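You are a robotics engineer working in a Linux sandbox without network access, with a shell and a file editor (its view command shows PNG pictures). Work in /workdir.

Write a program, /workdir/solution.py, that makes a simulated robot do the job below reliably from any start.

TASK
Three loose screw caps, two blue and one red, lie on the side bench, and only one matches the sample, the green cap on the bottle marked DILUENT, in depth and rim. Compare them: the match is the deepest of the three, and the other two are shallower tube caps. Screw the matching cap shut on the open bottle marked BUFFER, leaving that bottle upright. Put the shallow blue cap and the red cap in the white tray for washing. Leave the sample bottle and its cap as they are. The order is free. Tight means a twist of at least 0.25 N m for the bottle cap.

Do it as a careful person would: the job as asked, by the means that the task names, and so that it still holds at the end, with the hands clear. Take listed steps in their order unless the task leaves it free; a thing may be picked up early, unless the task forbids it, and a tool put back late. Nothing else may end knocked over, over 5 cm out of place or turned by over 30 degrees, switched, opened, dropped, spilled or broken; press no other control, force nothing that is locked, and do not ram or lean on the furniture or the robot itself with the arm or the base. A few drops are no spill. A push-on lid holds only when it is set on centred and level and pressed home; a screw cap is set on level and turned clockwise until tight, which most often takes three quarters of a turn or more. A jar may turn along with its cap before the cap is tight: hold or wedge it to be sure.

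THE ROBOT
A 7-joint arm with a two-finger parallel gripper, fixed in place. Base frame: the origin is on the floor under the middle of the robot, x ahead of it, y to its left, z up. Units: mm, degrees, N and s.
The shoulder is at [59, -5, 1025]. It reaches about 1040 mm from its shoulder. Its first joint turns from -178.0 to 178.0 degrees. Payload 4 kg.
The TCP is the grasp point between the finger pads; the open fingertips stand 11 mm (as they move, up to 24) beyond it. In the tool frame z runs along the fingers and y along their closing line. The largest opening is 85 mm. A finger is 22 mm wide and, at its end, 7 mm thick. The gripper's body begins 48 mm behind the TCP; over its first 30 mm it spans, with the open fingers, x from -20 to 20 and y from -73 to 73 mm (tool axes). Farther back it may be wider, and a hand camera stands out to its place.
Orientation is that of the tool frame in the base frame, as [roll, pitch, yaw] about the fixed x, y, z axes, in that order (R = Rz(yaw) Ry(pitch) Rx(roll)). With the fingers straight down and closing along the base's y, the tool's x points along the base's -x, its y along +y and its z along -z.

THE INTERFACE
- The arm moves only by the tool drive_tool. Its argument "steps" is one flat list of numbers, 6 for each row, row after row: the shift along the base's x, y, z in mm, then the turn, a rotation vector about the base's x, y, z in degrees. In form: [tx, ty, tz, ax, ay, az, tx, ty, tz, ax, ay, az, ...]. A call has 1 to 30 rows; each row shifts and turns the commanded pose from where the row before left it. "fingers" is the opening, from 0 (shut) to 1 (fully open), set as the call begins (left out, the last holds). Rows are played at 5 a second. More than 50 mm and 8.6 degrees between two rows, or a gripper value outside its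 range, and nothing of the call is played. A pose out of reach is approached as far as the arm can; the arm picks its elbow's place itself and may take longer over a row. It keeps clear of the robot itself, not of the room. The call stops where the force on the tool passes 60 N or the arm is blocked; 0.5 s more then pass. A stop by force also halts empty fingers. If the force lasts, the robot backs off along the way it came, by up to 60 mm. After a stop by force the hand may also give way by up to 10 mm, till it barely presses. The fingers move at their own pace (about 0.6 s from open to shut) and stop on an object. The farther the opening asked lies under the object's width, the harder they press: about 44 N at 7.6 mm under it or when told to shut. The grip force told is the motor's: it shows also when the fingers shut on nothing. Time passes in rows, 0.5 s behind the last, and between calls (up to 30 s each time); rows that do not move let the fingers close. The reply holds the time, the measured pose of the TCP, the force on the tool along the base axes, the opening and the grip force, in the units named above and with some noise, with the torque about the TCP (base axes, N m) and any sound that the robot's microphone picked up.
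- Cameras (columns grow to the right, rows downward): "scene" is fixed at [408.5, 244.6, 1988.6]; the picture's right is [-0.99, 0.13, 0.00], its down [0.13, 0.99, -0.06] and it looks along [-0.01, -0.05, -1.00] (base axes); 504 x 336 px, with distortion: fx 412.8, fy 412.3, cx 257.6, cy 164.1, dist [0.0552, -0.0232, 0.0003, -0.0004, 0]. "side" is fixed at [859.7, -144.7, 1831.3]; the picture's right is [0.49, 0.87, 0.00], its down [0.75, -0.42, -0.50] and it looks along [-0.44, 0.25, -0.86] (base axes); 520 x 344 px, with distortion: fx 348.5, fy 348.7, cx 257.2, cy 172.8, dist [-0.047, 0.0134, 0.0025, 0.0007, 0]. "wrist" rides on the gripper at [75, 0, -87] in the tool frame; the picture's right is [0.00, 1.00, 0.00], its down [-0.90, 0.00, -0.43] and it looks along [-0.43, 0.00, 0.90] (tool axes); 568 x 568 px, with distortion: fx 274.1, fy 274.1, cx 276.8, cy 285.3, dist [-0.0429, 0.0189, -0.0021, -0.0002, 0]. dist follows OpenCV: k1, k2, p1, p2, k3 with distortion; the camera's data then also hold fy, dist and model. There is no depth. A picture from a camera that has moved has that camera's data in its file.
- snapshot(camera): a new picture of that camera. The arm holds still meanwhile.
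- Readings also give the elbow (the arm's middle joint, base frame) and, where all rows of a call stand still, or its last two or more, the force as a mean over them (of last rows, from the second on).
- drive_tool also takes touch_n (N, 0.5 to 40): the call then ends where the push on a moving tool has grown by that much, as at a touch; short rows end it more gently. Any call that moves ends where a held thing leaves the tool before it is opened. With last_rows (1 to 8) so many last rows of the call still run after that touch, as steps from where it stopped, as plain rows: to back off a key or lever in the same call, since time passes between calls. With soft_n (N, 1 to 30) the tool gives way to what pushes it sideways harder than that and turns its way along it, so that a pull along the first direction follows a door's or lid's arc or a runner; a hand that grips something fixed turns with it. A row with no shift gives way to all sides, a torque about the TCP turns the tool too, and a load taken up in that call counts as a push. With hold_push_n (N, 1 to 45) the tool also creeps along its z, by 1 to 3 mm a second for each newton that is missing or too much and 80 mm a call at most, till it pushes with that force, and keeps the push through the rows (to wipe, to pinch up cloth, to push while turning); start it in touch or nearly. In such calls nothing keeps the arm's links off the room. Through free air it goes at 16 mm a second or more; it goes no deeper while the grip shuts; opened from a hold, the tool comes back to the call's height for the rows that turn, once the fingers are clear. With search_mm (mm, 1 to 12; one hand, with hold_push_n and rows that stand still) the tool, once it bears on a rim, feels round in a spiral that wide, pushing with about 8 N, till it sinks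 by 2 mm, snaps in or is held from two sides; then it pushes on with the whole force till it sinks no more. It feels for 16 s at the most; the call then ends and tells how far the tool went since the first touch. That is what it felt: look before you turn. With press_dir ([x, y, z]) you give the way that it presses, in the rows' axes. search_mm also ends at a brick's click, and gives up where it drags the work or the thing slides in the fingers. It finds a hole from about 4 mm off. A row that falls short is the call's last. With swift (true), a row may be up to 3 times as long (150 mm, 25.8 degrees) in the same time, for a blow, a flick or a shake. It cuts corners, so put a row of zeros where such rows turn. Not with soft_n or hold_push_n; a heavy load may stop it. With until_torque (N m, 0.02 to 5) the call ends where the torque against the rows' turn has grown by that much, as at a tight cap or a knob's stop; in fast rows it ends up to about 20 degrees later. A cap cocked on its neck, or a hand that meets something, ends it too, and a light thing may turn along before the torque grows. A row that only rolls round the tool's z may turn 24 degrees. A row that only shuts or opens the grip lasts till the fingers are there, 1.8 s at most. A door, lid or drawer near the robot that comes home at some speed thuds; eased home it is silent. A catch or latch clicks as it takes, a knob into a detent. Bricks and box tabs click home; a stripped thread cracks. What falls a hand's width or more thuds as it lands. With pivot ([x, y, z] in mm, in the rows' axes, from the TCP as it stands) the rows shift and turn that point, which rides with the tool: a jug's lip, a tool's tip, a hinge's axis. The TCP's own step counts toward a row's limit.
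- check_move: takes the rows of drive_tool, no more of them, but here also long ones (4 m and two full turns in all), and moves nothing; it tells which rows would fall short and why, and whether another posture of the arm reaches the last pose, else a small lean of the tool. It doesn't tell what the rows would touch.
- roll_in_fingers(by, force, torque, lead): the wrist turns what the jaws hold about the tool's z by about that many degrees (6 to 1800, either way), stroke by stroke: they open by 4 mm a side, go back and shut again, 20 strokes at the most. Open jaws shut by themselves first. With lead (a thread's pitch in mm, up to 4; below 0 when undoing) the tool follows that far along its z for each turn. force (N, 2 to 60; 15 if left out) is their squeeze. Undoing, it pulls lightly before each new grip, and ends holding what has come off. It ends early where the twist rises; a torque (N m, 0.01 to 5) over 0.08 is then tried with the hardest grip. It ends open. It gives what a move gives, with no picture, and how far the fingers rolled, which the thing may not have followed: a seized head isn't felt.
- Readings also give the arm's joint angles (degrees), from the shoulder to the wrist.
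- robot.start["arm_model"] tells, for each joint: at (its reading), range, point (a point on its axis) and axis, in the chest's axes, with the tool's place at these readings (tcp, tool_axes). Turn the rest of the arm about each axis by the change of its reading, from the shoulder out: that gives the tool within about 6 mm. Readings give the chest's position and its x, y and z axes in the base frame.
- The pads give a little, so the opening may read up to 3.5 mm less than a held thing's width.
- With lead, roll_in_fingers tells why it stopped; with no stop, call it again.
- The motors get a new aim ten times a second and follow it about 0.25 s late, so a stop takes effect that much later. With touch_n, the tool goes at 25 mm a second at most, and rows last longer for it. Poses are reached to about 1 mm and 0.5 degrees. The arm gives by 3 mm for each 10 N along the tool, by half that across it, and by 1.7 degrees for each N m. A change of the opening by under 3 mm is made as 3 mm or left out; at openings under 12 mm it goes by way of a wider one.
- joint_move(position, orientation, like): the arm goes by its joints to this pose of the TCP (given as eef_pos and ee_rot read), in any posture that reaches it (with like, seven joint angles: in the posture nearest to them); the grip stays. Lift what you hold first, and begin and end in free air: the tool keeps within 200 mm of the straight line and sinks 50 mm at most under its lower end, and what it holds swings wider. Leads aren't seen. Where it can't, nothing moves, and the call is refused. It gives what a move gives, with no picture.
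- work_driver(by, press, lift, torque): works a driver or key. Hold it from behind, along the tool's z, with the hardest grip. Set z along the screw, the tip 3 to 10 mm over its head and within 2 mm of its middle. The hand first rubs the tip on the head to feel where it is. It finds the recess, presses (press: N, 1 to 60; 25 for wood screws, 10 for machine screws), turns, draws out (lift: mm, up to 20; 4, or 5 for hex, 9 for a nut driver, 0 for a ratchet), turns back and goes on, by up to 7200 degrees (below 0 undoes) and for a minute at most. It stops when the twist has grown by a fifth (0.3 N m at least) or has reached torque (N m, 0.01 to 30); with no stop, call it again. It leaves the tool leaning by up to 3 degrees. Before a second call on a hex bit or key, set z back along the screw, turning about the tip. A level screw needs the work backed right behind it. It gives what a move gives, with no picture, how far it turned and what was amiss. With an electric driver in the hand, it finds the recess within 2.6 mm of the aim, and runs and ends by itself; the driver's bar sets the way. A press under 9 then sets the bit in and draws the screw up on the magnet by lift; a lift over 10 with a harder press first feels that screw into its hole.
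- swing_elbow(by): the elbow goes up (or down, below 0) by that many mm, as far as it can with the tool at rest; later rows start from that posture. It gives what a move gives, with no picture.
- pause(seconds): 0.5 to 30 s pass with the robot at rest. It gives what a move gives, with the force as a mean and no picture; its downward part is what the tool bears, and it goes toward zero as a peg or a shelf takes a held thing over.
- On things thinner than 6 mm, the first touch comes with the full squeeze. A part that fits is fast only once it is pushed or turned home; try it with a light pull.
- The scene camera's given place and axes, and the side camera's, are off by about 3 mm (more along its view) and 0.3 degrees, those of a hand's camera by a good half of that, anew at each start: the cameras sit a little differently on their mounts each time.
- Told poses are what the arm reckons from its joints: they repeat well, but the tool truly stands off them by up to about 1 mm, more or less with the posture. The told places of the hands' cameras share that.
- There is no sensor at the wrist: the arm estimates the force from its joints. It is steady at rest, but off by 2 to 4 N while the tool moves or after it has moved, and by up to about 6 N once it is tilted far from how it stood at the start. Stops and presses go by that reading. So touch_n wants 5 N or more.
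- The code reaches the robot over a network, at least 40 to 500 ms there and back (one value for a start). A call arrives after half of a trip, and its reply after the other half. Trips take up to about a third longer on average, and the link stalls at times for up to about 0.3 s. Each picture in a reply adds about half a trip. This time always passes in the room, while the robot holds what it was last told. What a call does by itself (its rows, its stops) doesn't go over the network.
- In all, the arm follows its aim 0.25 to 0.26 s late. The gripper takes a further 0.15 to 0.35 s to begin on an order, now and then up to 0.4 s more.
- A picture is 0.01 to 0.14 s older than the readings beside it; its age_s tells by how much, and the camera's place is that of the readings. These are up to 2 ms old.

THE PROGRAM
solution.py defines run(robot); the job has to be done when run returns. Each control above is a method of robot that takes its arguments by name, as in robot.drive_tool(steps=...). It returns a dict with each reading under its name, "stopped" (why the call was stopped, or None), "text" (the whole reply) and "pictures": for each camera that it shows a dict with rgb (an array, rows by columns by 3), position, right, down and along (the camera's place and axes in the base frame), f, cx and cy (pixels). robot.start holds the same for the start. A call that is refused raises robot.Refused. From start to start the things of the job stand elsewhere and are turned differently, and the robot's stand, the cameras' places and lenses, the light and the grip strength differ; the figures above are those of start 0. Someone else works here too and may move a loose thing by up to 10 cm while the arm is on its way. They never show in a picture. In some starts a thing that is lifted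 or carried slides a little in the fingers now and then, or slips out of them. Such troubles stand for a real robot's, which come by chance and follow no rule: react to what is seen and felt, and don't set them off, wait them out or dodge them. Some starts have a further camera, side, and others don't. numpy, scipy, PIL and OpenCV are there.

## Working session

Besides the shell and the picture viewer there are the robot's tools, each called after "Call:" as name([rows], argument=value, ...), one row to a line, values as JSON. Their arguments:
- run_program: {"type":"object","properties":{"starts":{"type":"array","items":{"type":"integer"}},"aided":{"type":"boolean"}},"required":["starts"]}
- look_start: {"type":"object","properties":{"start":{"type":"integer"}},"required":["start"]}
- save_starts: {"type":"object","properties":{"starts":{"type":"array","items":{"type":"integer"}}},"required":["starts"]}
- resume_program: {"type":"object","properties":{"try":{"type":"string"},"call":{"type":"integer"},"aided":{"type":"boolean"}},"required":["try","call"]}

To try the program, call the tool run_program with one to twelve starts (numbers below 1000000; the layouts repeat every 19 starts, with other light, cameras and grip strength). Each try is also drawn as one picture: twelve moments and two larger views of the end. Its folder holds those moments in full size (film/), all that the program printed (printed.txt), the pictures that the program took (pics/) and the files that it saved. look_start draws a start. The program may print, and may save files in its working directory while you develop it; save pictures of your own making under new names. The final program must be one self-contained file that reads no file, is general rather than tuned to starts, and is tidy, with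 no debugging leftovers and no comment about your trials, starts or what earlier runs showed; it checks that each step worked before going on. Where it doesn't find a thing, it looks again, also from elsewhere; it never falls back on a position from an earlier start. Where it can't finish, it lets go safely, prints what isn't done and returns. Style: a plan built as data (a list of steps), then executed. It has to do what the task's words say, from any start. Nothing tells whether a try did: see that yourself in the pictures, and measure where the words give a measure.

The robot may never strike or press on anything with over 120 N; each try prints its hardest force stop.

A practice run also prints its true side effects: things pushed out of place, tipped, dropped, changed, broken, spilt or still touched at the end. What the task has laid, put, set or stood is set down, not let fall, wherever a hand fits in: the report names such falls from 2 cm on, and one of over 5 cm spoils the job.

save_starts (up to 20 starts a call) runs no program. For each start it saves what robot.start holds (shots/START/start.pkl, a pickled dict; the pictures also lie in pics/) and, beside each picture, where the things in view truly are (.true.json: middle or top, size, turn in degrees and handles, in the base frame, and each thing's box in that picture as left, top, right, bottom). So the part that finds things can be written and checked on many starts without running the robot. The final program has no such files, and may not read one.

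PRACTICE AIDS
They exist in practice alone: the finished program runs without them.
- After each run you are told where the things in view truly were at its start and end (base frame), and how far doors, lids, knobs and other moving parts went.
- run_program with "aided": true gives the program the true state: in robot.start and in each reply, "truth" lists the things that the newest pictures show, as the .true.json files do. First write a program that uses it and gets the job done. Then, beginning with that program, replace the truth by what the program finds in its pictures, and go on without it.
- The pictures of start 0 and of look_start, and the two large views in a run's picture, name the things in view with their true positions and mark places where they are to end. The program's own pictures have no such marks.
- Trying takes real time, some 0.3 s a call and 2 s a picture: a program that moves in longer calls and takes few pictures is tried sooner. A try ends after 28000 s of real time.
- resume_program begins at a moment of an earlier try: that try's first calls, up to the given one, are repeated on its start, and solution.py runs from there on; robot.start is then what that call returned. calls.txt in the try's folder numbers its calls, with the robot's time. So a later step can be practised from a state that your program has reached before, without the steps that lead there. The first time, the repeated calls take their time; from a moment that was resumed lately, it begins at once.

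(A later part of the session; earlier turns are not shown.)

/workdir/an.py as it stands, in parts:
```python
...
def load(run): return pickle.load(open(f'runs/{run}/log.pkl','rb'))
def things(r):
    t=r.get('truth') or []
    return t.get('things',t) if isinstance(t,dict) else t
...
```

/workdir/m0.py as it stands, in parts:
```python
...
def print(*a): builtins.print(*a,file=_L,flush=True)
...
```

```bash
cd /workdir && sed -n 420,850p main.py
```

```text
def collar_outline(view, xy, height):
    """Pixels along the middle of the open bottle's blue collar, which is expected round xy."""
    outline = []
    for pixels, values in view.spokes("blue", xy, height, COLLAR_RADIUS + np.arange(-6, 6.1, 0.25)):
        peak, base = values.max(), max(values[0], values[-1])
        if peak - base > 18 and base < 0.55 * peak:
            outline.append(np.average(pixels, axis=0, weights=np.maximum(values - (peak + base) / 2, 0)))
    return np.reshape(outline, (-1, 2))


def lies_open(view, xy, top):
    """A cap that lies open side up shows a ring that is darker than both its middle and its rim."""
    rings = np.array([[[*xy + radius * unit(angle), top] for angle in range(0, 360, 10)] for radius in range(18)])
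    light = np.median(cv2.remap(view.light, view.project(rings).astype(np.float32), None, cv2.INTER_LINEAR), axis=1)
    return min(light[:4].mean(), light[14:].max()) - light[8:15].min() > 0.1


def held_offset(view, colour, top, radius, depth, known_ahead=None):
    """How far the cap between the fingers sits ahead of their middle and above `top`, judged by
    where its edges show most sharply; None if they don't show. With known_ahead, the far edge,
    which merges with the collar once the cap is on the bottle, is left out."""
    tinted = np.clip(cv2.GaussianBlur(view.colour(colour) / np.exp(view.light), (0, 0), 1.2) / 0.15, 0, 1)
    slope = cv2.Sobel(cv2.GaussianBlur(np.log(view.rgb + np.float32(20)), (0, 0), 1.0), -1, 0, 1)
    sharp = np.sqrt(np.linalg.norm(slope, axis=2))
    arc = radius * view.rotation.apply([[*unit(angle), 0] for angle in range(-45, 46, 5)])
    edges, aheads = [(-arc, -5), (arc - [0, 0, depth - 0.3], 5)], np.arange(-6, 6.1, 0.25)
    if known_ahead is not None:
        edges, aheads = edges[:1], [known_ahead]
    ahead, up = np.reshape(np.meshgrid(aheads, np.arange(-6, 34, 0.25)), (2, -1, 1, 1))
    middles = [*view.position[:2], top] + ahead * view.rotation.apply([1, 0, 0]) + up * [0, 0, 1]
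    score = 1.0
    for edge, inward in edges:
        pixels = view.project(middles + edge).astype(np.float32)
        inside = cv2.remap(tinted, pixels + np.float32([0, inward]), None, cv2.INTER_LINEAR)
        score *= np.abs((inside * cv2.remap(sharp, pixels, None, cv2.INTER_CUBIC)).mean(1)) ** (1 / len(edges))
    best = np.argmax(score * (1 - (ahead.ravel() / 12) ** 2))
    return (ahead.item(best), up.item(best)) if score[best] > 0.4 else None


def outline_misfit(view, pixels, xy, top, radius, skirt):
    """How far each pixel's ray passes from an upright cylinder that hangs `skirt` below `top`."""
    upper = view.hit(pixels, top)
    along = view.hit(pixels, top - skirt) - upper
    share = np.clip(((xy - upper) * along).sum(1) / np.maximum((along ** 2).sum(1), 1e-9), 0, 1)
    return np.linalg.norm(upper + share[:, None] * along - xy, axis=1) - radius


def centre_of(view, trace, xy, top, radius, skirt=0.0):
    """Fits a round thing of known size to the outline that trace(xy) gives; None if it isn't there."""
    for least in (15, 20, 28):
        pixels = trace(xy)
        if len(pixels) < least:
            return None
        fit = least_squares(lambda at: outline_misfit(view, pixels, at, top, radius, skirt), xy,
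                            loss="soft_l1", f_scale=0.4)
        xy = fit.x
    return xy if np.median(np.abs(fit.fun)) < 1.5 else None


def find_tray(views, height, middle, half, cell, angles):
    """The best fit of the tray's rim, a thin bright rectangle, as (score, xy, angle). In a single
    view the bench may outshine the rim, so there it is only compared with the inner walls."""
    grid = Grid(middle, half, cell)
    total, count = grid.zeros(), grid.zeros()
    for view in views:
        seen = view.plan(view.mask, grid, height).astype(np.float32)
        light = view.plan(view.light, grid, height)
        total += seen * (light - masked_blur(light, seen, 8 / cell))
        count += seen
    mean = cv2.GaussianBlur(total / np.maximum(count, 1), (0, 0), 0.8 / cell)

    def shifted(image, offset):
        return cv2.warpAffine(image, np.column_stack([np.eye(2), -offset / cell]), grid.shape)

    def sides(image, across, length, apart):
        def smear(source, span):
            return cv2.blur(source, tuple(int(n) | 1 for n in across[::-1] * span / cell))

        line = smear(image, 14)
        for outward in (across, -across):
            beside = shifted(line, -4 * outward)
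            if len(views) > 1:
                beside = np.maximum(beside, shifted(line, 4 * outward))
            yield shifted(smear(np.tanh((line - beside) / 0.05), length - 20), outward * apart / 2)

    fits = []
    for angle in angles:
        turn = cv2.getRotationMatrix2D((grid.shape[0] / 2,) * 2, float(angle), 1)
        image = cv2.warpAffine(mean, turn, grid.shape)
        four = np.array([*sides(image, np.array([1, 0]), TRAY_WIDTH, TRAY_LENGTH),
                         *sides(image, np.array([0, 1]), TRAY_LENGTH, TRAY_WIDTH)])
        _, score, _, at = cv2.minMaxLoc((four.mean(0) + four.min(0)) / 2)
        fits.append((score, grid.xy(cv2.invertAffineTransform(turn) @ [*at, 1]), float(angle)))
    return max(fits, key=lambda fit: fit[0])


def find_relief(views, bench, middle, half):
    """Points (x, y, z) above the bench at which the fine detail of the views agrees."""
    grid, heights = Grid(middle, half, 3.0), bench + np.arange(-10, 270, 5.0)
    total, squares, count = np.zeros((3, len(heights), *grid.shape), np.float32)
    for view in views:
        light, valid = view.light, view.valid
        detail = masked_blur(light, valid, 1) - masked_blur(light, valid, 3)
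        detail /= np.sqrt(masked_blur(detail ** 2, valid, 4) + 0.012 ** 2)
        valid = cv2.erode(valid, np.ones((7, 7)))
        for level, height in enumerate(heights):
            values = view.plan(detail * valid, grid, height)
            total[level] += values
            squares[level] += values ** 2
            count[level] += view.plan(valid, grid, height)
    scores = [cv2.blur((t ** 2 - s) / (n * (n - 1) + 3) * (n > 2.5), (5, 5)) for t, s, n in zip(total, squares, count)]
    tops = heights[np.argmax(scores, axis=0)]
    rows, columns = np.nonzero((np.max(scores, axis=0) > 0.25) & (tops > bench + 8))
    return np.column_stack([grid.xy(np.column_stack([columns, rows])), tops[rows, columns]])


# ---------------------------------------------------------------------------------- keeping clear

def disc_points(xy, radius, top):
    offsets = np.mgrid[-radius:radius:3.0, -radius:radius:3.0].reshape(2, -1).T
    offsets = offsets[np.linalg.norm(offsets, axis=1) <= radius]
    return np.column_stack([xy + offsets, np.full(len(offsets), top)])


def crowding(gaps):
    """A cost that grows steeply as points come nearer than 25 mm."""
    return float((np.clip(1 - gaps / 25, 0, 1) ** 4).sum())


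def hand_crowding(obstacles, position, yaw, opening, tilt=0):
    """The cost of having the hand at a position among the obstacles' tops."""
    boxes = [(-11, 11, opening / 2 + 14, -23),      # back, front, half width, height over the TCP
             (-18, 18, opening / 2 + 30, 18),
             (-20, 20, 73, 60),
             (-55, 98, 20, 85),
             (-40, 40, 40, 95),
             (0, 78, 48, 145),
             (-48, 48, 48, 145)]
    x, y, z = Rotation.from_euler("ZY", [yaw, -tilt], degrees=True).inv().apply(obstacles - position).T
    gaps = [np.linalg.norm(np.maximum([np.maximum(back - x, x - front), np.abs(y) - half, height - z], 0), axis=0)
            for back, front, half, height in boxes]
    return crowding(np.min(gaps, axis=0))


def path_crowding(obstacles, start, end):
    """The cost of carrying the bottle low from start to end."""
    offsets, way = obstacles[:, :2] - start, end - start
    share = np.clip(offsets @ way / (way @ way), 0, 1)
    return crowding(np.linalg.norm(offsets - share[:, None] * way, axis=1) - BOTTLE_RADIUS - 5)


# ---------------------------------------------------------------------------------- the job

SET_DOWN = ("bench", "tray", "bottle")


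@dataclass(eq=False)
class Cap:
    colour: str
    xy: np.ndarray = None
    top: float = None
    radius: float = TUBE_CAP_RADIUS
    skirt: float = 3.0              # how much of its side is bright enough to show its colour
    depth: float = TUBE_CAP_DEPTH
    place: str = "unknown"          # or "hand", or one of SET_DOWN
    open_up: bool = False           # it lay open side up when it was last picked up
    fell: bool = False              # it has left the fingers and not been set down since


@dataclass
class Tray:
    xy: np.ndarray
    angle: float

    def holds(self, xy):
        along, across = (xy - self.xy) @ unit(self.angle), (xy - self.xy) @ unit(self.angle + 90)
        return abs(along) < TRAY_LENGTH / 2 and abs(across) < TRAY_WIDTH / 2

    def rim_points(self, top):
        along, across = TRAY_LENGTH / 2 * unit(self.angle), TRAY_WIDTH / 2 * unit(self.angle + 90)
        corners = self.xy + [along + across, along - across, -along - across, across - along]
        return np.vstack([np.linspace([*corners[side - 1], top], [*corners[side], top], 40) for side in range(4)])


class Job:
    """What is known of the bench, and the steps that change it."""

    def __init__(self, robot):
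        self.robot, self.arm = robot, Arm(robot)
        self.caps = {"red": Cap("red"), "shallow": Cap("blue"), "matching": Cap("blue")}
        self.tray = self.bottle = self.sample = None
        self.bottle_home = None                 # where the bottle stood before it was handled
        self.bench = USUAL_BENCH_HEIGHT         # as the camera sees it
        self.felt_above_seen = 0.0
        self.mount = np.zeros(6)
        self.relief = np.zeros((0, 3))
        self.standing_places = []               # known to be on the bench
        self.held = self.grip_height = self.picked_at = None
        self.sweeps = 0
        self.calibrated = self.compared = self.tight = False

        scene = robot.start["pictures"]["scene"]
        eye, along = np.array(scene["position"]), np.array(scene["along"])
        self.middle = (eye + along * (self.bench - eye[2]) / along[2])[:2]

    # ------------------------------------------------------------------ getting about

    def felt(self, height):
        """The arm's height for a height over the bench."""
        return self.bench + self.felt_above_seen + height

    def travel(self, xy, spin):
        self.arm.rise_to(self.felt(TRAVEL_HEIGHT))
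        self.arm.go([*xy, self.felt(TRAVEL_HEIGHT)], spin)
        self.check_grip()

    def look(self):
        view = View(self.robot.snapshot(camera="wrist")["pictures"]["wrist"], self.arm)
        view.remount(self.mount)
        return view

    def look_from_side(self, xy, spin, aside=50):
        """Looks down on a place with the fingers, and what they hold, out of the way."""
        self.travel(xy - aside * unit(self.arm.bearing(xy) + spin), spin)
        return self.look()

    def obstacles(self, near, leave_out=None):
        """Tops of what stands near a place; the relief knows the furniture, the rest is tracked."""
        discs = [(cap.xy, 18, cap.top) for cap in self.caps.values() if cap.place in ("bench", "tray")]
        for xy in (self.bottle, self.sample):
            if xy is not None:
                discs += [(xy, BOTTLE_RADIUS, self.bench + SHOULDER_HEIGHT), (xy, 18, self.bench + CAPPED_HEIGHT)]
        tops = [disc_points(*disc) for disc in discs if leave_out is None or distance(disc[0], leave_out) > 5]
        if self.tray:
            tops.append(self.tray.rim_points(self.bench + TRAY_HEIGHT))
        points = np.vstack([self.relief, *tops])
        return points[np.linalg.norm(points[:, :2] - near, axis=1) < 350]

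    def freest_spin(self, position, opening, sweep=0):
        """The spin at which the hand has most room, also while it turns clockwise by `sweep`."""
        obstacles, bearing = self.obstacles(position[:2], position), self.arm.bearing(position)

        def cost(spin):
            return 0.001 * abs(spin) + max(hand_crowding(obstacles, position, bearing + spin - turn, opening)
                                           for turn in range(0, sweep + 1, 9))

        return min(range(sweep - SPIN_LIMIT, SPIN_LIMIT + 1, 10), key=cost)

    def bench_places(self, nearest, farthest):
        """Places between two radii that lie among those where things stood."""
        area = cv2.convexHull(np.float32(self.standing_places))
        places = [self.arm.foot + radius * unit(bearing)
                  for radius in np.arange(farthest, nearest, -20) for bearing in range(-30, LAST_BEARING, 2)]
        places = [xy for xy in places if cv2.pointPolygonTest(area, tuple(map(float, xy)), True) > -10]
        if not places:
            raise Trouble("no place on the bench is known within reach")
        return places

    # ------------------------------------------------------------------ finding things

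    def sweep(self):
        """Views of the whole bench: looking along it, then outward. No two sweeps running are alike."""
        arm, views = self.arm, []
        along, spread = ((90, 50), (-90, 50), (90, 65), (-90, 65))[self.sweeps % 4]
        right, left = arm.bearing(self.middle) - spread, min(arm.bearing(self.middle) + spread, LAST_BEARING)
        stations = [(bearing, along, *((440, 345, 8), (520, 335, 16))[index % 2])
                    for index, bearing in enumerate(np.linspace(right, left, 14))]
        stations += [(bearing, 0, 540, 335, 24) for bearing in np.linspace(left - 5, right + 12, 6)]
        arm.rise_to(self.felt(TRAVEL_HEIGHT))
        if arm.bearing(arm.position) > FREE_BEARING:
            arm.go([*arm.foot + arm.radius(arm.position) * unit(FREE_BEARING - 2), arm.position[2]])
        arm.rise_to(self.bench + 335)
        if not self.sweeps:
            arm.untwist([*arm.foot + 440 * unit(arm.bearing(arm.position)), self.bench + 345], along, 8)
        self.sweeps += 1
        for bearing, spin, radius, height, lean in stations:
            arm.go([*arm.foot + radius * unit(bearing), self.bench + height], spin, lean)
            views.append(self.look())
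        return views

    def survey(self):
        """Finds everything anew."""
        views = self.sweep()
        for cap in self.caps.values():
            if cap.place in SET_DOWN:
                xy = spot_near(views, cap) if self.compared else None
                cap.xy, cap.place = (cap.xy, "unknown") if xy is None else (xy, cap.place)
        self.measure_caps(self.find_caps(views, "red") + self.find_caps(views, "blue"), views)
        self.find_vessels(views)
        for cap in self.caps.values():
            if cap.place in ("bench", "tray") and self.tray:
                cap.place = "tray" if self.tray.holds(cap.xy) and not cap.fell else "bench"
        self.map_furniture(views)

    def find_caps(self, views, colour):
        """Places the lost caps of a colour roughly; returns those that were found."""
        caps = [cap for cap in self.caps.values() if cap.colour == colour]
        lost = [cap for cap in caps if cap.place == "unknown"]
        known = [(cap.xy, cap.top - 2) for cap in caps if cap.place in SET_DOWN]
        spots = find_spots(views, colour, DISC, self.bench + np.arange(12, 140, 20), self.middle, 600,
                           len(lost), least_score=0.8, known=known)
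        spots = [spot for spot in spots if self.arm.radius(spot[0]) < CAP_REACH]
        order = min(itertools.permutations(lost, len(spots)),
                    key=lambda order: sum(distance(cap.xy, xy) for cap, (xy, _) in zip(order, spots)
                                          if cap.xy is not None))
        for cap, (xy, height) in zip(order, spots):
            cap.xy, cap.top, cap.place = xy, height + 2, "bench"
        return order

    def measure_caps(self, caps, survey_views):
        """Looks at caps from two opposite sides and fits their places, tops and radii to all the
        views. The first time, the camera's mount is fitted with them."""
        if not caps:
            return
        views = list(survey_views)
        for index, cap in enumerate(caps):
            for spin in ((90, -90), (-90, 90))[index % 2]:
                views.append(self.look_from_side(cap.xy, spin, 50 if self.held or cap.top > self.bench + 60 else 0))
                if spot_near(views[-1:], cap) is None:
                    cap.place = "unknown"
                    raise Trouble(f"a {cap.colour} cap is no longer where it was seen")

        first = np.concatenate([self.mount] + [[*cap.xy, cap.top, cap.radius, cap.skirt] for cap in caps])
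        firmness = np.array([0.35, 0.35, 1.5, 3.5, 3.5, 3.5]) * (100 if self.calibrated else 1)

        def misfit(values):
            errors = [(values[:6] - self.mount) * firmness, 0.3 * (values[10::5] - 3)]
            for view, outlines in zip(views, traces):
                view.remount(values)
                for pixels, cap in zip(outlines, values[6:].reshape(-1, 5)):
                    if len(pixels) >= 35:
                        nearness = 250 / np.linalg.norm(view.eye - cap[:3])
                        errors.append(nearness * outline_misfit(view, pixels, cap[:2], *cap[2:]))
            return np.concatenate(errors)

        fit = first
        for _ in range(2):
            traces = [[cap_outline(view, cap.colour, values[:2], values[2] - 2)
                       for cap, values in zip(caps, fit[6:].reshape(-1, 5))] for view in views]
            fit = least_squares(misfit, fit, loss="soft_l1", f_scale=0.4).x
            misfit(fit)
        self.mount = fit[:6]
        for cap, values in zip(caps, fit[6:].reshape(-1, 5)):
            cap.xy, (cap.top, cap.radius, cap.skirt) = values[:2], values[2:]
            if abs(cap.radius - TUBE_CAP_RADIUS) > 3:
                cap.place = "unknown"
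                raise Trouble(f"a {cap.colour} thing is not of a cap's size")
        if not self.calibrated:
            self.bench = min(cap.top for cap in caps) - TUBE_CAP_DEPTH
            self.calibrated = len(caps) == len(self.caps)

    def find_vessels(self, views):
        """Finds the tray, the sample bottle by its green cap and the other by its collar or its cap."""
        height = self.bench + TRAY_HEIGHT
        _, xy, angle = find_tray(views, height, self.middle, 600, 1.5, np.arange(0, 180, 2.0))
        score, xy, angle = find_tray(views, height, xy, 110, 1.0, angle + np.arange(-3, 3.1, 0.5))
        self.tray = Tray(xy, angle) if score > 0.5 else None

        spots = find_spots(views, "green", DISC, [self.bench + CAPPED_HEIGHT - 4], self.middle, 600)
        self.sample = spots[0][0] if spots else None

        cap = self.caps["matching"]
        if cap.place != "bottle":
            spots = find_spots(views, "blue", RING, [self.bench + COLLAR_HEIGHT], self.middle, 600)
            self.bottle = spots[0][0] if spots else None
            if not spots and cap.place == "bench" and cap.top > self.bench + SHOULDER_HEIGHT:
                cap.top, cap.place = self.bench + CAPPED_HEIGHT, "bottle"
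        if cap.place == "bottle":
            self.bottle = cap.xy
        else:
            self.tight = False

    def map_furniture(self, views):
        """Keeps the relief of all that the job doesn't move."""
        movable = [(cap.xy, 28) for cap in self.caps.values() if cap.place in ("bench", "tray")]
        if self.bottle is not None:
            movable.append((self.bottle, BOTTLE_RADIUS + 12))
        self.relief = find_relief(views, self.bench, self.middle, 520)
        for xy, radius in movable:
            self.relief = self.relief[np.linalg.norm(self.relief[:, :2] - xy, axis=1) > radius]
        if not self.compared:
            self.standing_places += [xy for xy, _ in movable] + ([self.tray.xy] if self.tray else [])

    def sight_cap(self, view, cap):
        """Where a view shows a cap, which has to be near its known place."""
        xy = spot_near([view], cap)
        if xy is not None:
            xy = centre_of(view, lambda at: cap_outline(view, cap.colour, at, cap.top - 2),
                           xy, cap.top, cap.radius, cap.skirt)
        if xy is None:
            raise Trouble(f"a {cap.colour} cap is not where it should be")
        return xy

    def sight_collar(self, view):
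        height = self.bench + COLLAR_HEIGHT
        xy = centre_of(view, lambda at: collar_outline(view, at, height), self.bottle, height, COLLAR_RADIUS)
        if xy is None:
            raise Trouble("the open bottle is not where it should be")
        return xy

    def sight_bottle(self):
        """Finds the bottle's axis from two opposite sides, so that the camera's errors cancel."""
        if self.bottle is None:
            raise Trouble("the bottle was not found")
        cap, seen = self.caps["matching"], []
        for spin in (-90, 90):
            view = self.look_from_side(self.bottle, spin)
            seen.append(self.sight_cap(view, cap) if cap.place == "bottle" else self.sight_collar(view))
        if distance(*seen) > 7:
            raise Trouble("two looks disagree on where the bottle is")
        self.note_bottle(np.mean(seen, axis=0))

    def note_bottle(self, xy):
        self.bottle = xy
        if self.caps["matching"].place == "bottle":
            self.caps["matching"].xy = xy

    def compare_caps(self):
        """The caps stand on one bench, so the deepest is the one with the highest top."""
        if any(cap.place == "unknown" for cap in self.caps.values()):
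            raise Trouble("not all three caps were found")
        shallow, deep = sorted((self.caps["shallow"], self.caps["matching"]), key=lambda cap: cap.top)
        if not all(1.8 < deep.top - other.top < 8 for other in (shallow, self.caps["red"])):
            self.calibrated = False
            raise Trouble("the caps' depths are not clear")
        deep.depth = BOTTLE_CAP_DEPTH
        self.caps.update(shallow=shallow, matching=deep)
        self.bench = float(np.mean([cap.top - cap.depth for cap in self.caps.values()]))
        self.compared = True
```

```bash
cd /workdir && sed -n 850,1300p main.py
```

```text
    # ------------------------------------------------------------------ handling caps

    def check_grip(self):
        """Notes a cap that has left the fingers."""
        if self.held and not 25 < self.arm.opening < 41:
            cap, self.held = self.held, None
            cap.xy, cap.place, cap.fell = self.arm.position[:2], "unknown", True
            raise Trouble(f"a {cap.colour} cap is not in the fingers")

    def grasp_pose(self, point, ahead):
        """TCP position and lean that bring the place `ahead` of the TCP on a point, as upright as
        the reach allows, with room to come down on it."""
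        for lean in range(45):
            position = point - ahead * self.arm.orientation(point, 0, lean).apply([0, 0, 1])
            if self.arm.bends(position, lean) and self.arm.bends(position + [0, 0, 40], lean):
                return position, lean
        raise Trouble("a thing is out of reach")

    def pick_up(self, cap):
        if cap is self.held:
            return
        if cap.place == "unknown":
            raise Trouble(f"a {cap.colour} cap was not found")
        if self.bottle is not None and distance(cap.xy, self.bottle) < 70:
            self.fetch_bottle()
        arm, support = self.arm, cap.top - cap.depth + self.felt_above_seen

        def pose():
            return self.grasp_pose(np.array([*cap.xy, support + 9]), 18)

        position, lean = pose()
        spin = 0 if lean > 3 else self.freest_spin(position, CAP_OPENING)
        self.travel(cap.xy, spin)
        arm.set_opening(CAP_OPENING)
        for height in (65, 22):
            view = self.look()
            cap.xy = self.sight_cap(view, cap)
            cap.open_up = lies_open(view, cap.xy, cap.top)
            position = pose()[0]
            arm.go(position + [0, 0, height], spin, lean, within=0.9 if height < 30 else 2.5, guarded=True)
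        arm.go(position + [0, 0, 3], spin, lean, guarded=True)

        tips = tip_reach(CAP_OPENING)
        if not arm.feel_down(support + tips - 8) or arm.position[2] > support + tips + 7:
            raise Trouble(f"the fingertips did not find the bench beside a {cap.colour} cap")
        if lean == 0 and abs(cap.top - cap.depth - self.bench) < 2:
            self.felt_above_seen = arm.position[2] - tips - self.bench
        support = arm.position[2] - tips
        arm.go([*position[:2], support + tips + 5.5], spin, lean, within=1.2)
        arm.set_opening(0)
        self.held, cap.place = cap, "hand"
        self.grip_height, self.picked_at = arm.position[2] - support, (arm.position, spin, lean)
        self.check_grip()
        arm.rise_to(self.felt(TRAVEL_HEIGHT))
        self.check_grip()

    def sight_held(self, view, known_ahead=None):
        """How far the held cap sits ahead of the fingers' middle, and its rim below the TCP."""
        cap = self.held
        radius = BOTTLE_CAP_RADIUS if cap.depth == BOTTLE_CAP_DEPTH else TUBE_CAP_RADIUS
        top = view.position[2] - self.grip_height + cap.depth - self.felt_above_seen
        offset = held_offset(view, cap.colour, top, radius, cap.depth, known_ahead)
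        if offset is None:
            raise Trouble(f"a {cap.colour} cap does not sit squarely in the fingers")
        return offset[0], self.grip_height - offset[1]

    def let_go(self, opening, place):
        self.arm.set_opening(opening)
        self.held.place, self.held.fell, self.held = place, False, None

    def set_down(self, position, spin, lean=0):
        self.travel(position[:2], spin)
        self.arm.go(position + [0, 0, 12], spin, lean, guarded=True)
        self.arm.feel_down(position[2] - 8)
        self.let_go(CAP_OPENING, "bench")

    def put_back(self):
        """Sets a held cap down where it was picked up."""
        self.check_grip()
        if self.held:
            self.set_down(*self.picked_at)
            self.arm.rise_to(self.felt(TRAVEL_HEIGHT))

    def rocking_place(self):
        """A place and a spin at which the hand has room to tilt far to both sides."""
        arm, options = self.arm, []
        for xy in self.bench_places(400, UPRIGHT_REACH):
            obstacles, point = self.obstacles(xy)[::2], np.array([*xy, self.bench + 25])
            for spin in range(-120, 121, 15):
                if all(arm.bends(point, tilt, spin) for tilt in (BACK_TILT - 6, FORWARD_TILT + 6)):
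                    room = max(hand_crowding(obstacles, point, arm.bearing(xy) + spin, CAP_OPENING, tilt)
                               for tilt in np.linspace(BACK_TILT, FORWARD_TILT, 4))
                    options.append((room + 0.001 * distance(xy, arm.position), xy, spin))
        room, xy, spin = min(options, key=lambda option: option[0], default=(math.inf, None, None))
        if room > 3:
            raise Trouble("there is no room to turn the cap over")
        return xy, spin

    def turn_over(self):
        """Turns the held cap over by two quarter turns: each time it is gripped with the hand tilted
        one way and set down with the hand tilted the other."""
        arm, cap = self.arm, self.held
        xy, spin = self.rocking_place()
        self.set_down(np.array([*xy, self.felt(self.grip_height)]), spin)
        cap.top, forward = self.bench + cap.depth, unit(arm.bearing(xy) + spin)
        try:
            for ahead, height in ((0, cap.depth - 1), (cap.depth - 1, BOTTLE_CAP_RADIUS)):
                cap.xy = xy + ahead * forward
                pads = np.array([*cap.xy, self.felt(height)])
                arm.rock(pads + [0, 0, 8], BACK_TILT)
                arm.rock(pads, BACK_TILT)
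                arm.set_opening(0)
                if not 25 < arm.opening < 41:
                    raise Trouble("the tilted fingers missed the cap")
                arm.rock(pads + [0, 0, 14], BACK_TILT)
                arm.rock(pads + [0, 0, 14], FORWARD_TILT)
                arm.feel_down(arm.position[2] - 22)
                arm.set_opening(CAP_OPENING)
        finally:
            arm.set_opening(CAP_OPENING)
            arm.rock(np.array([*cap.xy, self.felt(70)]), 0)

    def tray_slot(self):
        """A free half of the tray and a spin that keeps the fingers across it."""
        others = [cap.xy for cap in self.caps.values() if cap.place == "tray"]
        obstacles, options = self.obstacles(self.tray.xy), []
        obstacles = obstacles[obstacles[:, 2] > self.bench + TRAY_HEIGHT + 8]
        for side, half_turn in itertools.product((-24, 24), (0, 180)):
            xy = self.tray.xy + side * unit(self.tray.angle)
            yaw = self.tray.angle + half_turn
            spin = wrap(yaw - self.arm.bearing(xy))
            if abs(spin) <= SPIN_LIMIT:
                taken = sum(max(0.0, 45 - distance(xy, other)) for other in others)
                room = hand_crowding(obstacles, np.array([*xy, self.bench + 28]), yaw, 43)
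                options.append((100 * taken + room + 0.001 * abs(spin), xy, spin))
        return min(options, key=lambda option: option[0])[1:]

    def put_in_tray(self, name):
        arm, cap = self.arm, self.caps[name]
        if self.tray is None:
            raise Trouble("the tray was not found")
        self.pick_up(cap)

        _, spin = self.tray_slot()
        view = self.look_from_side(self.tray.xy, spin)
        score, xy, angle = find_tray([view], self.bench + TRAY_HEIGHT, self.tray.xy, 100, 1.0,
                                     self.tray.angle + np.arange(-6, 6.1))
        if score < 0.5 or distance(xy, self.tray.xy) > 12:
            raise Trouble("the tray is not where it was")
        self.tray = Tray(xy, angle)

        slot, spin = self.tray_slot()
        ahead, below = self.sight_held(view)
        xy = slot - ahead * unit(arm.bearing(slot) + spin)
        on_floor = self.felt(TRAY_FLOOR) + max(below, tip_reach(arm.opening))
        self.travel(xy, spin)
        arm.go([*xy, on_floor + TRAY_HEIGHT + 12], spin, guarded=True)
        arm.go([*xy, on_floor + 9], spin, guarded=True)
        self.check_grip()
        if not arm.feel_down(on_floor - 12) or arm.position[2] > on_floor + 8:
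            raise Trouble("the cap did not come down on the tray's floor")
        self.let_go(arm.opening + 7, "tray")

        cap.xy, cap.top = slot, self.bench + TRAY_FLOOR + cap.depth
        cap.xy = self.sight_cap(self.look_from_side(slot, spin), cap)

    # ------------------------------------------------------------------ the bottle

    def note_home(self):
        if self.bottle_home is None:
            self.bottle_home = self.bottle

    def carry_bottle(self, goal):
        """Carries the bottle by its neck, or its cap, just clear of the bench."""
        arm, start = self.arm, self.bottle
        neck = self.felt(127)
        lean = max(self.grasp_pose(np.array([*xy, neck]), 17)[1] for xy in (start, goal))

        def pose(xy, ahead=17):
            point = np.array([*xy, neck])
            return point - ahead * arm.orientation(point, 0, lean).apply([0, 0, 1])

        arm.set_opening(60)
        self.travel(pose(start, 60)[:2], 0)
        arm.go(pose(start, 60), 0, lean)
        arm.go(pose(start), 0, lean, within=1.2, guarded=True)
        arm.set_opening(0)
        try:
            if not 22 < arm.opening < 41:
                raise Trouble("the fingers did not close on the bottle's neck")
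            arm.go(pose(start) + [0, 0, 10], 0, lean, step=2)
            arm.go(pose(goal) + [0, 0, 10], 0, lean, step=8, guarded=True)
        finally:
            if arm.opening > 20:
                arm.feel_down(pose(goal)[2] - 8)
            arm.set_opening(60)
            arm.rise_to(self.felt(TRAVEL_HEIGHT))
        self.note_bottle(goal)
        self.sight_bottle()

    def fetch_bottle(self):
        """Brings the bottle to free bench within the upright hand's reach."""
        self.put_back()
        self.sight_bottle()
        obstacles = self.obstacles(self.bottle, self.bottle)

        def cost(xy):
            room = crowding(np.linalg.norm(obstacles[:, :2] - xy, axis=1) - 55)
            return path_crowding(obstacles, self.bottle, xy) + 0.2 * room + 0.02 * distance(xy, self.bottle)

        self.note_home()
        self.carry_bottle(min(self.bench_places(340, UPRIGHT_REACH - 25), key=cost))

    def return_bottle(self):
        self.sight_bottle()
        if distance(self.bottle, self.bottle_home) > 25:
            self.carry_bottle(self.bottle_home)
        self.bottle_home = None

    def reach_bottle(self):
        if self.bottle is None:
            raise Trouble("the bottle was not found")
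        if self.arm.radius(self.bottle) > UPRIGHT_REACH:
            self.fetch_bottle()

    def seat_cap(self):
        """Lowers the held cap over the neck, trying round about while it lands on the rim."""
        arm = self.arm
        view = self.look_from_side(self.bottle, SPIN_LIMIT)
        if distance(self.sight_collar(view), self.bottle) > 3.5:
            self.sight_bottle()
            view = self.look_from_side(self.bottle, SPIN_LIMIT)
        ahead, below = self.sight_held(view)
        yaw = arm.bearing(self.bottle) + SPIN_LIMIT
        aim = self.bottle - ahead * unit(yaw)
        for xy in [aim] + [aim + 2.3 * unit(yaw + turn) for turn in (0, 180, 60, 240, 120, 300)]:
            if below < tip_reach(arm.opening) - FINGER_ROOM:
                raise Trouble("the cap has slid too far up the fingers")
            clear = self.felt(RIM_HEIGHT + 10) + max(below, tip_reach(arm.opening))
            arm.rise_to(clear)
            arm.go([*xy, clear], SPIN_LIMIT, within=0.6, guarded=True)
            touched = arm.feel_down(self.felt(SEAT_HEIGHT - 15) + below)
            self.check_grip()
            below = self.sight_held(self.look(), ahead)[1]
            over_seat = arm.position[2] - below - self.felt(SEAT_HEIGHT)
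            if not touched or over_seat < -6:
                raise Trouble("the cap did not meet the bottle's neck")
            if over_seat < (RIM_HEIGHT - SEAT_HEIGHT) / 2:
                return
        raise Trouble("the cap did not go over the neck")

    def run_down(self, width):
        """Takes a fresh grip on the seated cap and turns it down the thread."""
        arm = self.arm
        arm.go([*self.bottle, self.felt(SEAT_HEIGHT) + self.grip_height], SPIN_LIMIT, within=0.7)
        arm.set_opening(0)
        for _ in range(4):
            if abs(arm.opening - width) > 1.4:
                raise Trouble("the fingers do not hold the cap squarely")
            arm.push(SEAT_FORCE)
            centring = (self.bottle - arm.position[:2]) / 18
            if arm.drive([[*centring, -THREAD_PITCH * 7.7 / 360, 0, 0, -7.7]] * 9):
                break
        arm.push(0)

    def screw_on(self):
        cap = self.caps["matching"]
        self.reach_bottle()
        self.sight_bottle()
        self.pick_up(cap)
        if cap.open_up:
            self.turn_over()
            self.pick_up(cap)
        if cap.open_up:
            raise Trouble("the cap still lies open side up")
        self.seat_cap()
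        self.note_home()
        width = self.arm.opening
        self.let_go(CAP_OPENING, "bottle")
        cap.xy, cap.top = self.bottle, self.bench + CAPPED_HEIGHT
        try:
            self.run_down(width)
        finally:
            self.arm.set_opening(FULL_OPENING)
            self.arm.rise_to(self.felt(TRAVEL_HEIGHT))

    def palm_stroke(self):
        """Twists the cap once under the palm. The push wedges the bottle against the bench, so that
        it turns along only once the cap is tight. Returns the twist, and whether the cap is down."""
        arm, on_cap = self.arm, self.felt(CAPPED_HEIGHT) - PALM_DEPTH
        self.sight_bottle()
        arm.set_opening(FULL_OPENING)
        spin = self.freest_spin(np.array([*self.bottle, on_cap]), FULL_OPENING, sweep=STROKE)
        self.travel(self.bottle, spin)
        idle = arm.twist()
        self.travel(self.bottle, spin)
        arm.go([*self.bottle, on_cap + 16], spin, within=1.0, guarded=True)
        if not arm.feel_down(on_cap - 6) or arm.position[2] > on_cap + 7:
            raise Trouble("the palm did not come down on a seated cap")
        try:
            arm.push(PRESS_FORCE)
            return arm.twist(PRESS_FORCE) - idle, arm.position[2] < on_cap + 2
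        finally:
            arm.push(0)
            arm.go([*arm.position[:2], on_cap + 16], step=10)
            arm.rise_to(self.felt(TRAVEL_HEIGHT))

    def tighten(self):
        self.reach_bottle()
        for _ in range(6):
            twist, down = self.palm_stroke()
            if down and twist >= TIGHT_TWIST:
                print(f"The cap took a twist of about {twist:.2f} N m.")
                self.tight = True
                return
        raise Trouble("the cap does not come down and tight")

    # ------------------------------------------------------------------ recovering

    def recover(self):
        """Frees the hand and looks over the whole bench again."""
        with contextlib.suppress(Trouble):
            self.put_back()
        if not self.held and self.arm.opening < 25:
            self.arm.set_opening(43)
        self.survey()


# ---------------------------------------------------------------------------------- the plan

@dataclass
class Step:
    name: str
    action: Callable
    done: Callable
    ready: Callable = lambda job: job.compared


def placed(name, place):
    return lambda job: job.caps[name].place == place


PLAN = [
    Step("compare the three caps", Job.compare_caps, done=lambda job: job.compared, ready=lambda job: True),
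    Step("put the red cap in the tray", lambda job: job.put_in_tray("red"), done=placed("red", "tray")),
    Step("put the shallow cap in the tray", lambda job: job.put_in_tray("shallow"), done=placed("shallow", "tray")),
    Step("screw the matching cap on the bottle", Job.screw_on, done=placed("matching", "bottle")),
    Step("tighten the cap", Job.tighten, done=lambda job: job.tight, ready=placed("matching", "bottle")),
    Step("stand the bottle back in its place", Job.return_bottle, done=lambda job: job.bottle_home is None),
]


def attempt(job, name, action):
    try:
        action(job)
        return True
    except (Trouble, job.robot.Refused) as trouble:
        print(f"Trying to {name}: {trouble}.")
        return False


def look_over(job):
    return any(attempt(job, "look over the bench", Job.recover) for _ in range(3))


def run(robot):
    job = Job(robot)
    look_over(job)
    for _ in range(2):
        for step in PLAN:
            for _ in range(TRIES):
                if step.ready(job) and not step.done(job) and not attempt(job, step.name, step.action):
                    look_over(job)
            attempt(job, "set the cap down", Job.put_back)
        look_over(job)
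        undone = [step.name for step in PLAN if not step.done(job)]
        if not undone:
            break
    print("Not done: " + "; ".join(undone) + "." if undone else "Done.")
```

```bash
cd /workdir && ls; ls runs 2>/dev/null | tail; cat an.py; cat off.py; cat inj_flip.py; cat spy.py; cat t39.py
```

```text
an.py
audit.py
calib.pkl
calib.py
crop.py
crops.py
data.py
dump.py
e1.py
e10.py
e11.py
e2.py
e3.py
e4.py
e5.py
e6.py
e7.py
e8.py
e9.py
ed.py
exp1.py
exp_drop.py
hand.py
inj.py
inj_flip.py
lay.py
lib0.py
m0.py
main.py
main_v1.py
main_v2.py
main_v3.py
main_v4.py
mem.py
mont.py
nb.py
off.py
p1.py
p10.py
p11.py
p12.py
p13.py
p2.py
p3.py
p4.py
p5.py
p6.py
p7.py
p8.py
p9.py
pics
r0.py
reach.py
runs
shots
solution.py
spy.py
start0
states.pkl
summ.py
t1.py
t10.py
t11.py
t12.py
t13.py
t14.py
t15.py
t16.py
t17.py
t18.py
t19.py
t19b.py
t2.py
t20.py
t21.py
t22.py
t23.py
t24.py
t25.py
t3.py
t30.py
t31.py
t32.py
t33.py
t34.py
t35.py
t36.py
t37.py
t38.py
t39.py
t4.py
t5.py
t6.py
t7.py
t8.py
t9.py
tile.py
v
vis0.py
038_start67
038_start69
038_start70
038_start72
038_start73
039_start57
039_start60
040_start57
040_start60
040_start64
import pickle,sys,numpy as np,itertools
def load(run): return pickle.load(open(f'runs/{run}/log.pkl','rb'))
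def things(r):
    t=r.get('truth') or []
    return t.get('things',t) if isinstance(t,dict) else t
def line(i,e):
    r=e['reply']; s='>'.join(x for x in e['stack'] if x not in('attempt','<lambda>','<genexpr>','look_over','call','drive'))[-52:]
    if e['name']=='snapshot':
        T=[t for t in things(r) if t['name'] in('buffer bottle','bottle cap')]
        b=[t for t in T if t['name']=='buffer bottle']; ex=''
        if b and len(T)>1:
            b=b[0]; c=min((t for t in T if t['name']=='bottle cap'),key=lambda t:np.linalg.norm(np.array(t['centre'])-b['centre']))
            ex=f"B{b['centre']} y{b['yaw']} t{b['tilt']} C{c['centre']} t{c['tilt']} rel {(c['yaw']-b['yaw'])%360}"
        return f'{i} {s} {ex}'
    return f"{i} {s} {r['eef_pos']} {r['ee_rot']} F{r['ft_force']} Mz{r['moment'][2]} w{r['grip_width']} {'STOP' if r['stopped'] else ''}"
if __name__=='__main__':
    st,L=load(sys.argv[1])
    if len(sys.argv)==2:
        for k,g in itertools.groupby(enumerate(L),key=lambda x:[s for s in x[1]['stack'] if s not in('attempt','<lambda>','<genexpr>','look_over')][0]):
            g=list(g); print(k,g[0][0],g[-1][0],end='; ')
    else:
        for i in range(int(sys.argv[2]),min(len(L),int(sys.argv[3])+1)):
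            if len(sys.argv)<5 or any(w in L[i]['stack'] for w in sys.argv[4:]): print(line(i,L[i]))
import main as m, numpy as np, pickle, itertools, cv2
from an import *
from scipy.spatial.transform import Rotation as Rot
class FA:
    def __init__(s,r): s.position=np.array(r['eef_pos']); s.rotation=Rot.from_euler('xyz',r['ee_rot'],degrees=True); s.opening=r['grip_width']
def view(L,i,mount=None):
    j=i
    while 'eef_pos' not in L[j]['reply']: j-=1
    v=m.View(L[i]['reply']['pictures']['wrist'],FA(L[j]['reply'])); v.remount(L[-1]['know']['mount'] if mount is None else mount); return v
def surveys(L):
    I=[i for i,e in enumerate(L) if e['name']=='snapshot' and e['stack'][-2]=='sweep']
    return [I[k:k+20] for k in range(0,len(I),20)]
def middle(st):
    s=st['pictures']['scene']; e,a=np.array(s['position']),np.array(s['along']); return (e+a*(900-e[2])/a[2])[:2]

_rp=Job.rocking_place
def _rp2(self):
    xy,spin=_rp(self); print('rock at',xy.round(),round(self.arm.radius(xy)),spin); return xy,spin
Job.rocking_place=_rp2
def _flip(job):
    job.flipped=True; cap=job.caps['matching']; job.reach_bottle(); job.pick_up(cap); job.turn_over(); cap.place='unknown'; raise Trouble('injected flip')
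PLAN.insert(3,Step('flip',_flip,done=lambda job:hasattr(job,'flipped')))


# ---- development wrapper
import pickle as _pk, sys as _sys, time as _time, traceback as _tb
_run=run
def run(robot):
    log=[]; jobs=[]
    init=Job.__init__
    def keep(self,r): init(self,r); jobs.append(self)
    Job.__init__=keep
    class Spy:
        start=robot.start; Refused=robot.Refused
        def __getattr__(s,name):
            def call(**k):
                f=_sys._getframe(1); st=[]
                while f and f.f_code.co_name!='run': st.append(f.f_code.co_name); f=f.f_back
                r=getattr(robot,name)(**k); j=jobs[0]
                know=dict(caps={n:(None if c.xy is None else np.round(c.xy,1).tolist(),c.top,c.radius,c.skirt,c.place) for n,c in j.caps.items()},bottle=j.bottle,tray=j.tray and (j.tray.xy,j.tray.angle),bench=j.bench,felt=j.felt_above_seen,mount=j.mount,grip=j.grip_height)
                log.append(dict(name=name,args=k,reply=dict(r),stack=st[::-1],know=know)); return r
            return call
    try: _run(Spy())
    finally:
        import resource as _r
        _pk.dump((dict(robot.start),log),open('log.pkl','wb')); open('mem.txt','w').write(f'{_r.getrusage(_r.RUSAGE_SELF).ru_maxrss/1024:.0f} MB {_time.process_time():.0f} s')
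from off import *
import sys
ims=[]
for run in sys.argv[1:]:
    s,L=load(run); n=0
    for i,e in enumerate(L[:-1]):
        if e['name']=='snapshot' and 'recover' not in e['stack'] and 'recover' in L[i+1]['stack'] and L[i+1]['stack'][-1]!='sweep' and i<len(L)-60:
            v=view(L,i,e['know']['mount']); c=e['know']['caps']['matching']
            T=[t for t in things(e['reply']) if t['name'] in('bottle cap','buffer bottle')]
            print(run,i,e['stack'][-3:],v.position,c,e['know']['bottle'],[(t['name'][:3],t['centre'],t['tilt']) for t in T])
            xy=c[0] if 'pick_up' in e['stack'] else e['know']['bottle']
            p=v.project([*xy,c[1] if 'pick_up' in e['stack'] else 1017]).astype(int); 
            a=cv2.getRectSubPix(v.rgb[...,::-1].copy(),(130,130),tuple(map(float,p))); b=cv2.getRectSubPix(np.clip(v.colour('blue')*2,0,255).astype(np.uint8),(130,130),tuple(map(float,p)))
            ims.append(cv2.resize(np.vstack([a,cv2.cvtColor(b,cv2.COLOR_GRAY2BGR)]),None,fx=1.7,fy=1.7)); n+=1
            if n>=5: break
cv2.imwrite('v/fail.png',np.hstack(ims))
```

```bash
cd /workdir && cat runs/040_start64/printed.txt; python3 an.py 040_start64; echo; python3 - <<'E'
from an import *
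s,L=load('040_start64')
prev=None
for i,e in enumerate(L):
    k=e['know']; b=None if k['bottle'] is None else tuple(np.round(k['bottle']))
    c=k['caps']['matching']
    cur=(b,c[4],None if c[0] is None else tuple(np.round(c[0])),None if c[1] is None else round(c[1]))
    if cur!=prev:
        T=[(t['name'][:8],np.round(t['centre']).tolist(),t['tilt']) for t in things(e['reply']) if t['name'] in('bottle cap','buffer bottle')]
        print(i,'>'.join(e['stack'][-4:]),cur,T)
    prev=cur
E
```

```text
rock at [440. 154.] 410 -45
Trying to flip: injected flip.
Trying to look over the bench: a blue cap is no longer where it was seen.
Trying to screw the matching cap on the bottle: a blue cap is not where it should be.
Trying to screw the matching cap on the bottle: a blue cap is not where it should be.
Trying to screw the matching cap on the bottle: a blue cap is not where it should be.
Trying to screw the matching cap on the bottle: a blue cap is not where it should be.
Trying to stand the bottle back in its place: the open bottle is not where it should be.
Trying to screw the matching cap on the bottle: a blue cap is not where it should be.
Trying to screw the matching cap on the bottle: a blue cap is not where it should be.
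Trying to screw the matching cap on the bottle: a blue cap is not where it should be.
Trying to screw the matching cap on the bottle: a blue cap is not where it should be.
Not done: screw the matching cap on the bottle; tighten the cap.
recover 0 54; put_in_tray 55 100; _flip 101 154; recover 155 243; screw_on 244 250; recover 251 291; screw_on 292 299; recover 300 340; screw_on 341 347; recover 348 389; screw_on 390 397; recover 398 438; return_bottle 439 456; recover 457 499; return_bottle 500 518; recover 519 559; screw_on 560 585; recover 586 626; screw_on 627 633; recover 634 674; screw_on 675 682; recover 683 724; screw_on 725 732; recover 733 773; return_bottle 774 792; recover 793 835; 
0 sweep>rise_to>go>untwist (None, 'unknown', None, None) [('buffer b', [517.0, 431.0, 966.0], 0), ('bottle c', [445.0, 149.0, 908.0], 0)]
43 look_from_side>travel>go>drive (None, 'bench', (np.float64(445.0), np.float64(142.0)), 914) [('buffer b', [517.0, 431.0, 966.0], 0), ('bottle c', [445.0, 149.0, 908.0], 0), ('bottle c', [862.0, 186.0, 1028.0], 0)]
55 pick_up>travel>go>drive ((np.float64(515.0), np.float64(430.0)), 'bench', (np.float64(445.0), np.float64(148.0)), 916) [('buffer b', [517.0, 431.0, 966.0], 0), ('bottle c', [445.0, 149.0, 908.0], 0), ('bottle c', [862.0, 186.0, 1028.0], 0)]
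105 fetch_bottle>carry_bottle>set_opening>drive ((np.float64(517.0), np.float64(430.0)), 'bench', (np.float64(445.0), np.float64(148.0)), 916) [('buffer b', [517.0, 431.0, 966.0], 0), ('bottle c', [445.0, 149.0, 908.0], 0)]
116 look_from_side>travel>go>drive ((np.float64(409.0), np.float64(337.0)), 'bench', (np.float64(445.0), np.float64(148.0)), 916) [('buffer b', [410.0, 338.0, 966.0], 0), ('bottle c', [445.0, 149.0, 908.0], 0)]
120 pick_up>travel>go>drive ((np.float64(410.0), np.float64(337.0)), 'bench', (np.float64(445.0), np.float64(148.0)), 916) [('buffer b', [410.0, 338.0, 966.0], 0), ('bottle c', [445.0, 149.0, 908.0], 0), ('bottle c', [862.0, 186.0, 1028.0], 0)]
131 pick_up>rise_to>go>drive ((np.float64(410.0), np.float64(337.0)), 'hand', (np.float64(445.0), np.float64(148.0)), 916) [('buffer b', [410.0, 338.0, 966.0], 0), ('bottle c', [446.0, 148.0, 1068.0], 0), ('bottle c', [862.0, 186.0, 1028.0], 0)]
137 _flip>turn_over>rock>drive ((np.float64(410.0), np.float64(337.0)), 'bench', (np.float64(440.0), np.float64(154.0)), 917) [('buffer b', [410.0, 338.0, 966.0], 0), ('bottle c', [442.0, 154.0, 908.0], 0), ('bottle c', [862.0, 186.0, 1028.0], 0)]
145 _flip>turn_over>rock>drive ((np.float64(410.0), np.float64(337.0)), 'bench', (np.float64(454.0), np.float64(148.0)), 917) [('buffer b', [410.0, 338.0, 966.0], 0), ('bottle c', [445.0, 148.0, 917.0], 90), ('bottle c', [862.0, 186.0, 1028.0], 0)]
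155 sweep>rise_to>go>drive ((np.float64(410.0), np.float64(337.0)), 'unknown', (np.float64(454.0), np.float64(148.0)), 917) [('buffer b', [410.0, 338.0, 966.0], 0), ('bottle c', [454.0, 148.0, 908.0], 180), ('bottle c', [862.0, 186.0, 1028.0], 0)]
197 look_from_side>travel>go>drive ((np.float64(410.0), np.float64(337.0)), 'bench', (np.float64(455.0), np.float64(150.0)), 915) [('buffer b', [410.0, 338.0, 966.0], 0), ('bottle c', [454.0, 148.0, 908.0], 180), ('bottle c', [862.0, 186.0, 1028.0], 0)]
199 sweep>rise_to>go>drive ((np.float64(410.0), np.float64(337.0)), 'unknown', (np.float64(455.0), np.float64(150.0)), 915) [('buffer b', [410.0, 338.0, 966.0], 0), ('bottle c', [454.0, 148.0, 908.0], 180)]
240 look_from_side>travel>go>drive ((np.float64(410.0), np.float64(337.0)), 'bench', (np.float64(450.0), np.float64(152.0)), 915) [('buffer b', [410.0, 338.0, 966.0], 0), ('bottle c', [454.0, 148.0, 908.0], 180), ('bottle c', [862.0, 186.0, 1028.0], 0)]
244 look_from_side>travel>go>drive ((np.float64(410.0), np.float64(337.0)), 'bench', (np.float64(454.0), np.float64(147.0)), 917) [('buffer b', [410.0, 338.0, 966.0], 0), ('bottle c', [454.0, 148.0, 908.0], 180)]
292 look_from_side>travel>go>drive ((np.float64(410.0), np.float64(337.0)), 'bench', (np.float64(454.0), np.float64(150.0)), 917) [('buffer b', [410.0, 338.0, 966.0], 0), ('bottle c', [454.0, 148.0, 908.0], 180)]
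439 look_from_side>travel>go>untwist ((np.float64(410.0), np.float64(337.0)), 'bench', (np.float64(452.0), np.float64(155.0)), 917) [('buffer b', [410.0, 338.0, 966.0], 0)]
455 look_from_side>travel>go>drive ((np.float64(517.0), np.float64(430.0)), 'bench', (np.float64(452.0), np.float64(155.0)), 917) [('buffer b', [412.0, 339.0, 966.0], 0), ('bottle c', [454.0, 148.0, 908.0], 180)]
500 look_from_side>travel>go>drive ((np.float64(413.0), np.float64(337.0)), 'bench', (np.float64(454.0), np.float64(150.0)), 917) [('buffer b', [412.0, 339.0, 966.0], 0), ('bottle c', [454.0, 148.0, 908.0], 180)]
504 return_bottle>carry_bottle>set_opening>drive ((np.float64(411.0), np.float64(338.0)), 'bench', (np.float64(454.0), np.float64(150.0)), 917) [('buffer b', [412.0, 339.0, 966.0], 0), ('bottle c', [454.0, 148.0, 908.0], 180)]
515 look_from_side>travel>go>drive ((np.float64(517.0), np.float64(430.0)), 'bench', (np.float64(454.0), np.float64(150.0)), 917) [('buffer b', [517.0, 430.0, 966.0], 0), ('bottle c', [454.0, 148.0, 908.0], 180)]
519 sweep>rise_to>go>drive ((np.float64(517.0), np.float64(429.0)), 'bench', (np.float64(454.0), np.float64(150.0)), 917) [('buffer b', [517.0, 430.0, 966.0], 0), ('bottle c', [454.0, 148.0, 908.0], 180)]
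560 look_from_side>travel>go>drive ((np.float64(518.0), np.float64(430.0)), 'bench', (np.float64(454.0), np.float64(150.0)), 917) [('buffer b', [517.0, 430.0, 966.0], 0), ('bottle c', [454.0, 148.0, 908.0], 180)]
564 fetch_bottle>carry_bottle>set_opening>drive ((np.float64(517.0), np.float64(430.0)), 'bench', (np.float64(454.0), np.float64(150.0)), 917) [('buffer b', [517.0, 430.0, 966.0], 0), ('bottle c', [454.0, 148.0, 908.0], 180)]
575 look_from_side>travel>go>drive ((np.float64(409.0), np.float64(337.0)), 'bench', (np.float64(454.0), np.float64(150.0)), 917) [('buffer b', [410.0, 338.0, 966.0], 0), ('bottle c', [454.0, 148.0, 908.0], 180)]
579 look_from_side>travel>go>drive ((np.float64(410.0), np.float64(337.0)), 'bench', (np.float64(454.0), np.float64(150.0)), 917) [('buffer b', [410.0, 338.0, 966.0], 0), ('bottle c', [454.0, 148.0, 908.0], 180)]
627 look_from_side>travel>go>drive ((np.float64(410.0), np.float64(337.0)), 'bench', (np.float64(457.0), np.float64(150.0)), 917) [('buffer b', [410.0, 338.0, 966.0], 0), ('bottle c', [454.0, 148.0, 908.0], 180)]
675 look_from_side>travel>go>drive ((np.float64(410.0), np.float64(337.0)), 'bench', (np.float64(454.0), np.float64(150.0)), 917) [('buffer b', [410.0, 338.0, 966.0], 0), ('bottle c', [454.0, 148.0, 908.0], 180)]
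789 look_from_side>travel>go>drive ((np.float64(517.0), np.float64(430.0)), 'bench', (np.float64(454.0), np.float64(150.0)), 917) [('buffer b', [518.0, 432.0, 966.0], 0), ('bottle c', [454.0, 148.0, 908.0], 180)]
793 sweep>rise_to>go>drive ((np.float64(518.0), np.float64(431.0)), 'bench', (np.float64(454.0), np.float64(150.0)), 917) [('buffer b', [518.0, 432.0, 966.0], 0), ('bottle c', [454.0, 148.0, 908.0], 180)]
```

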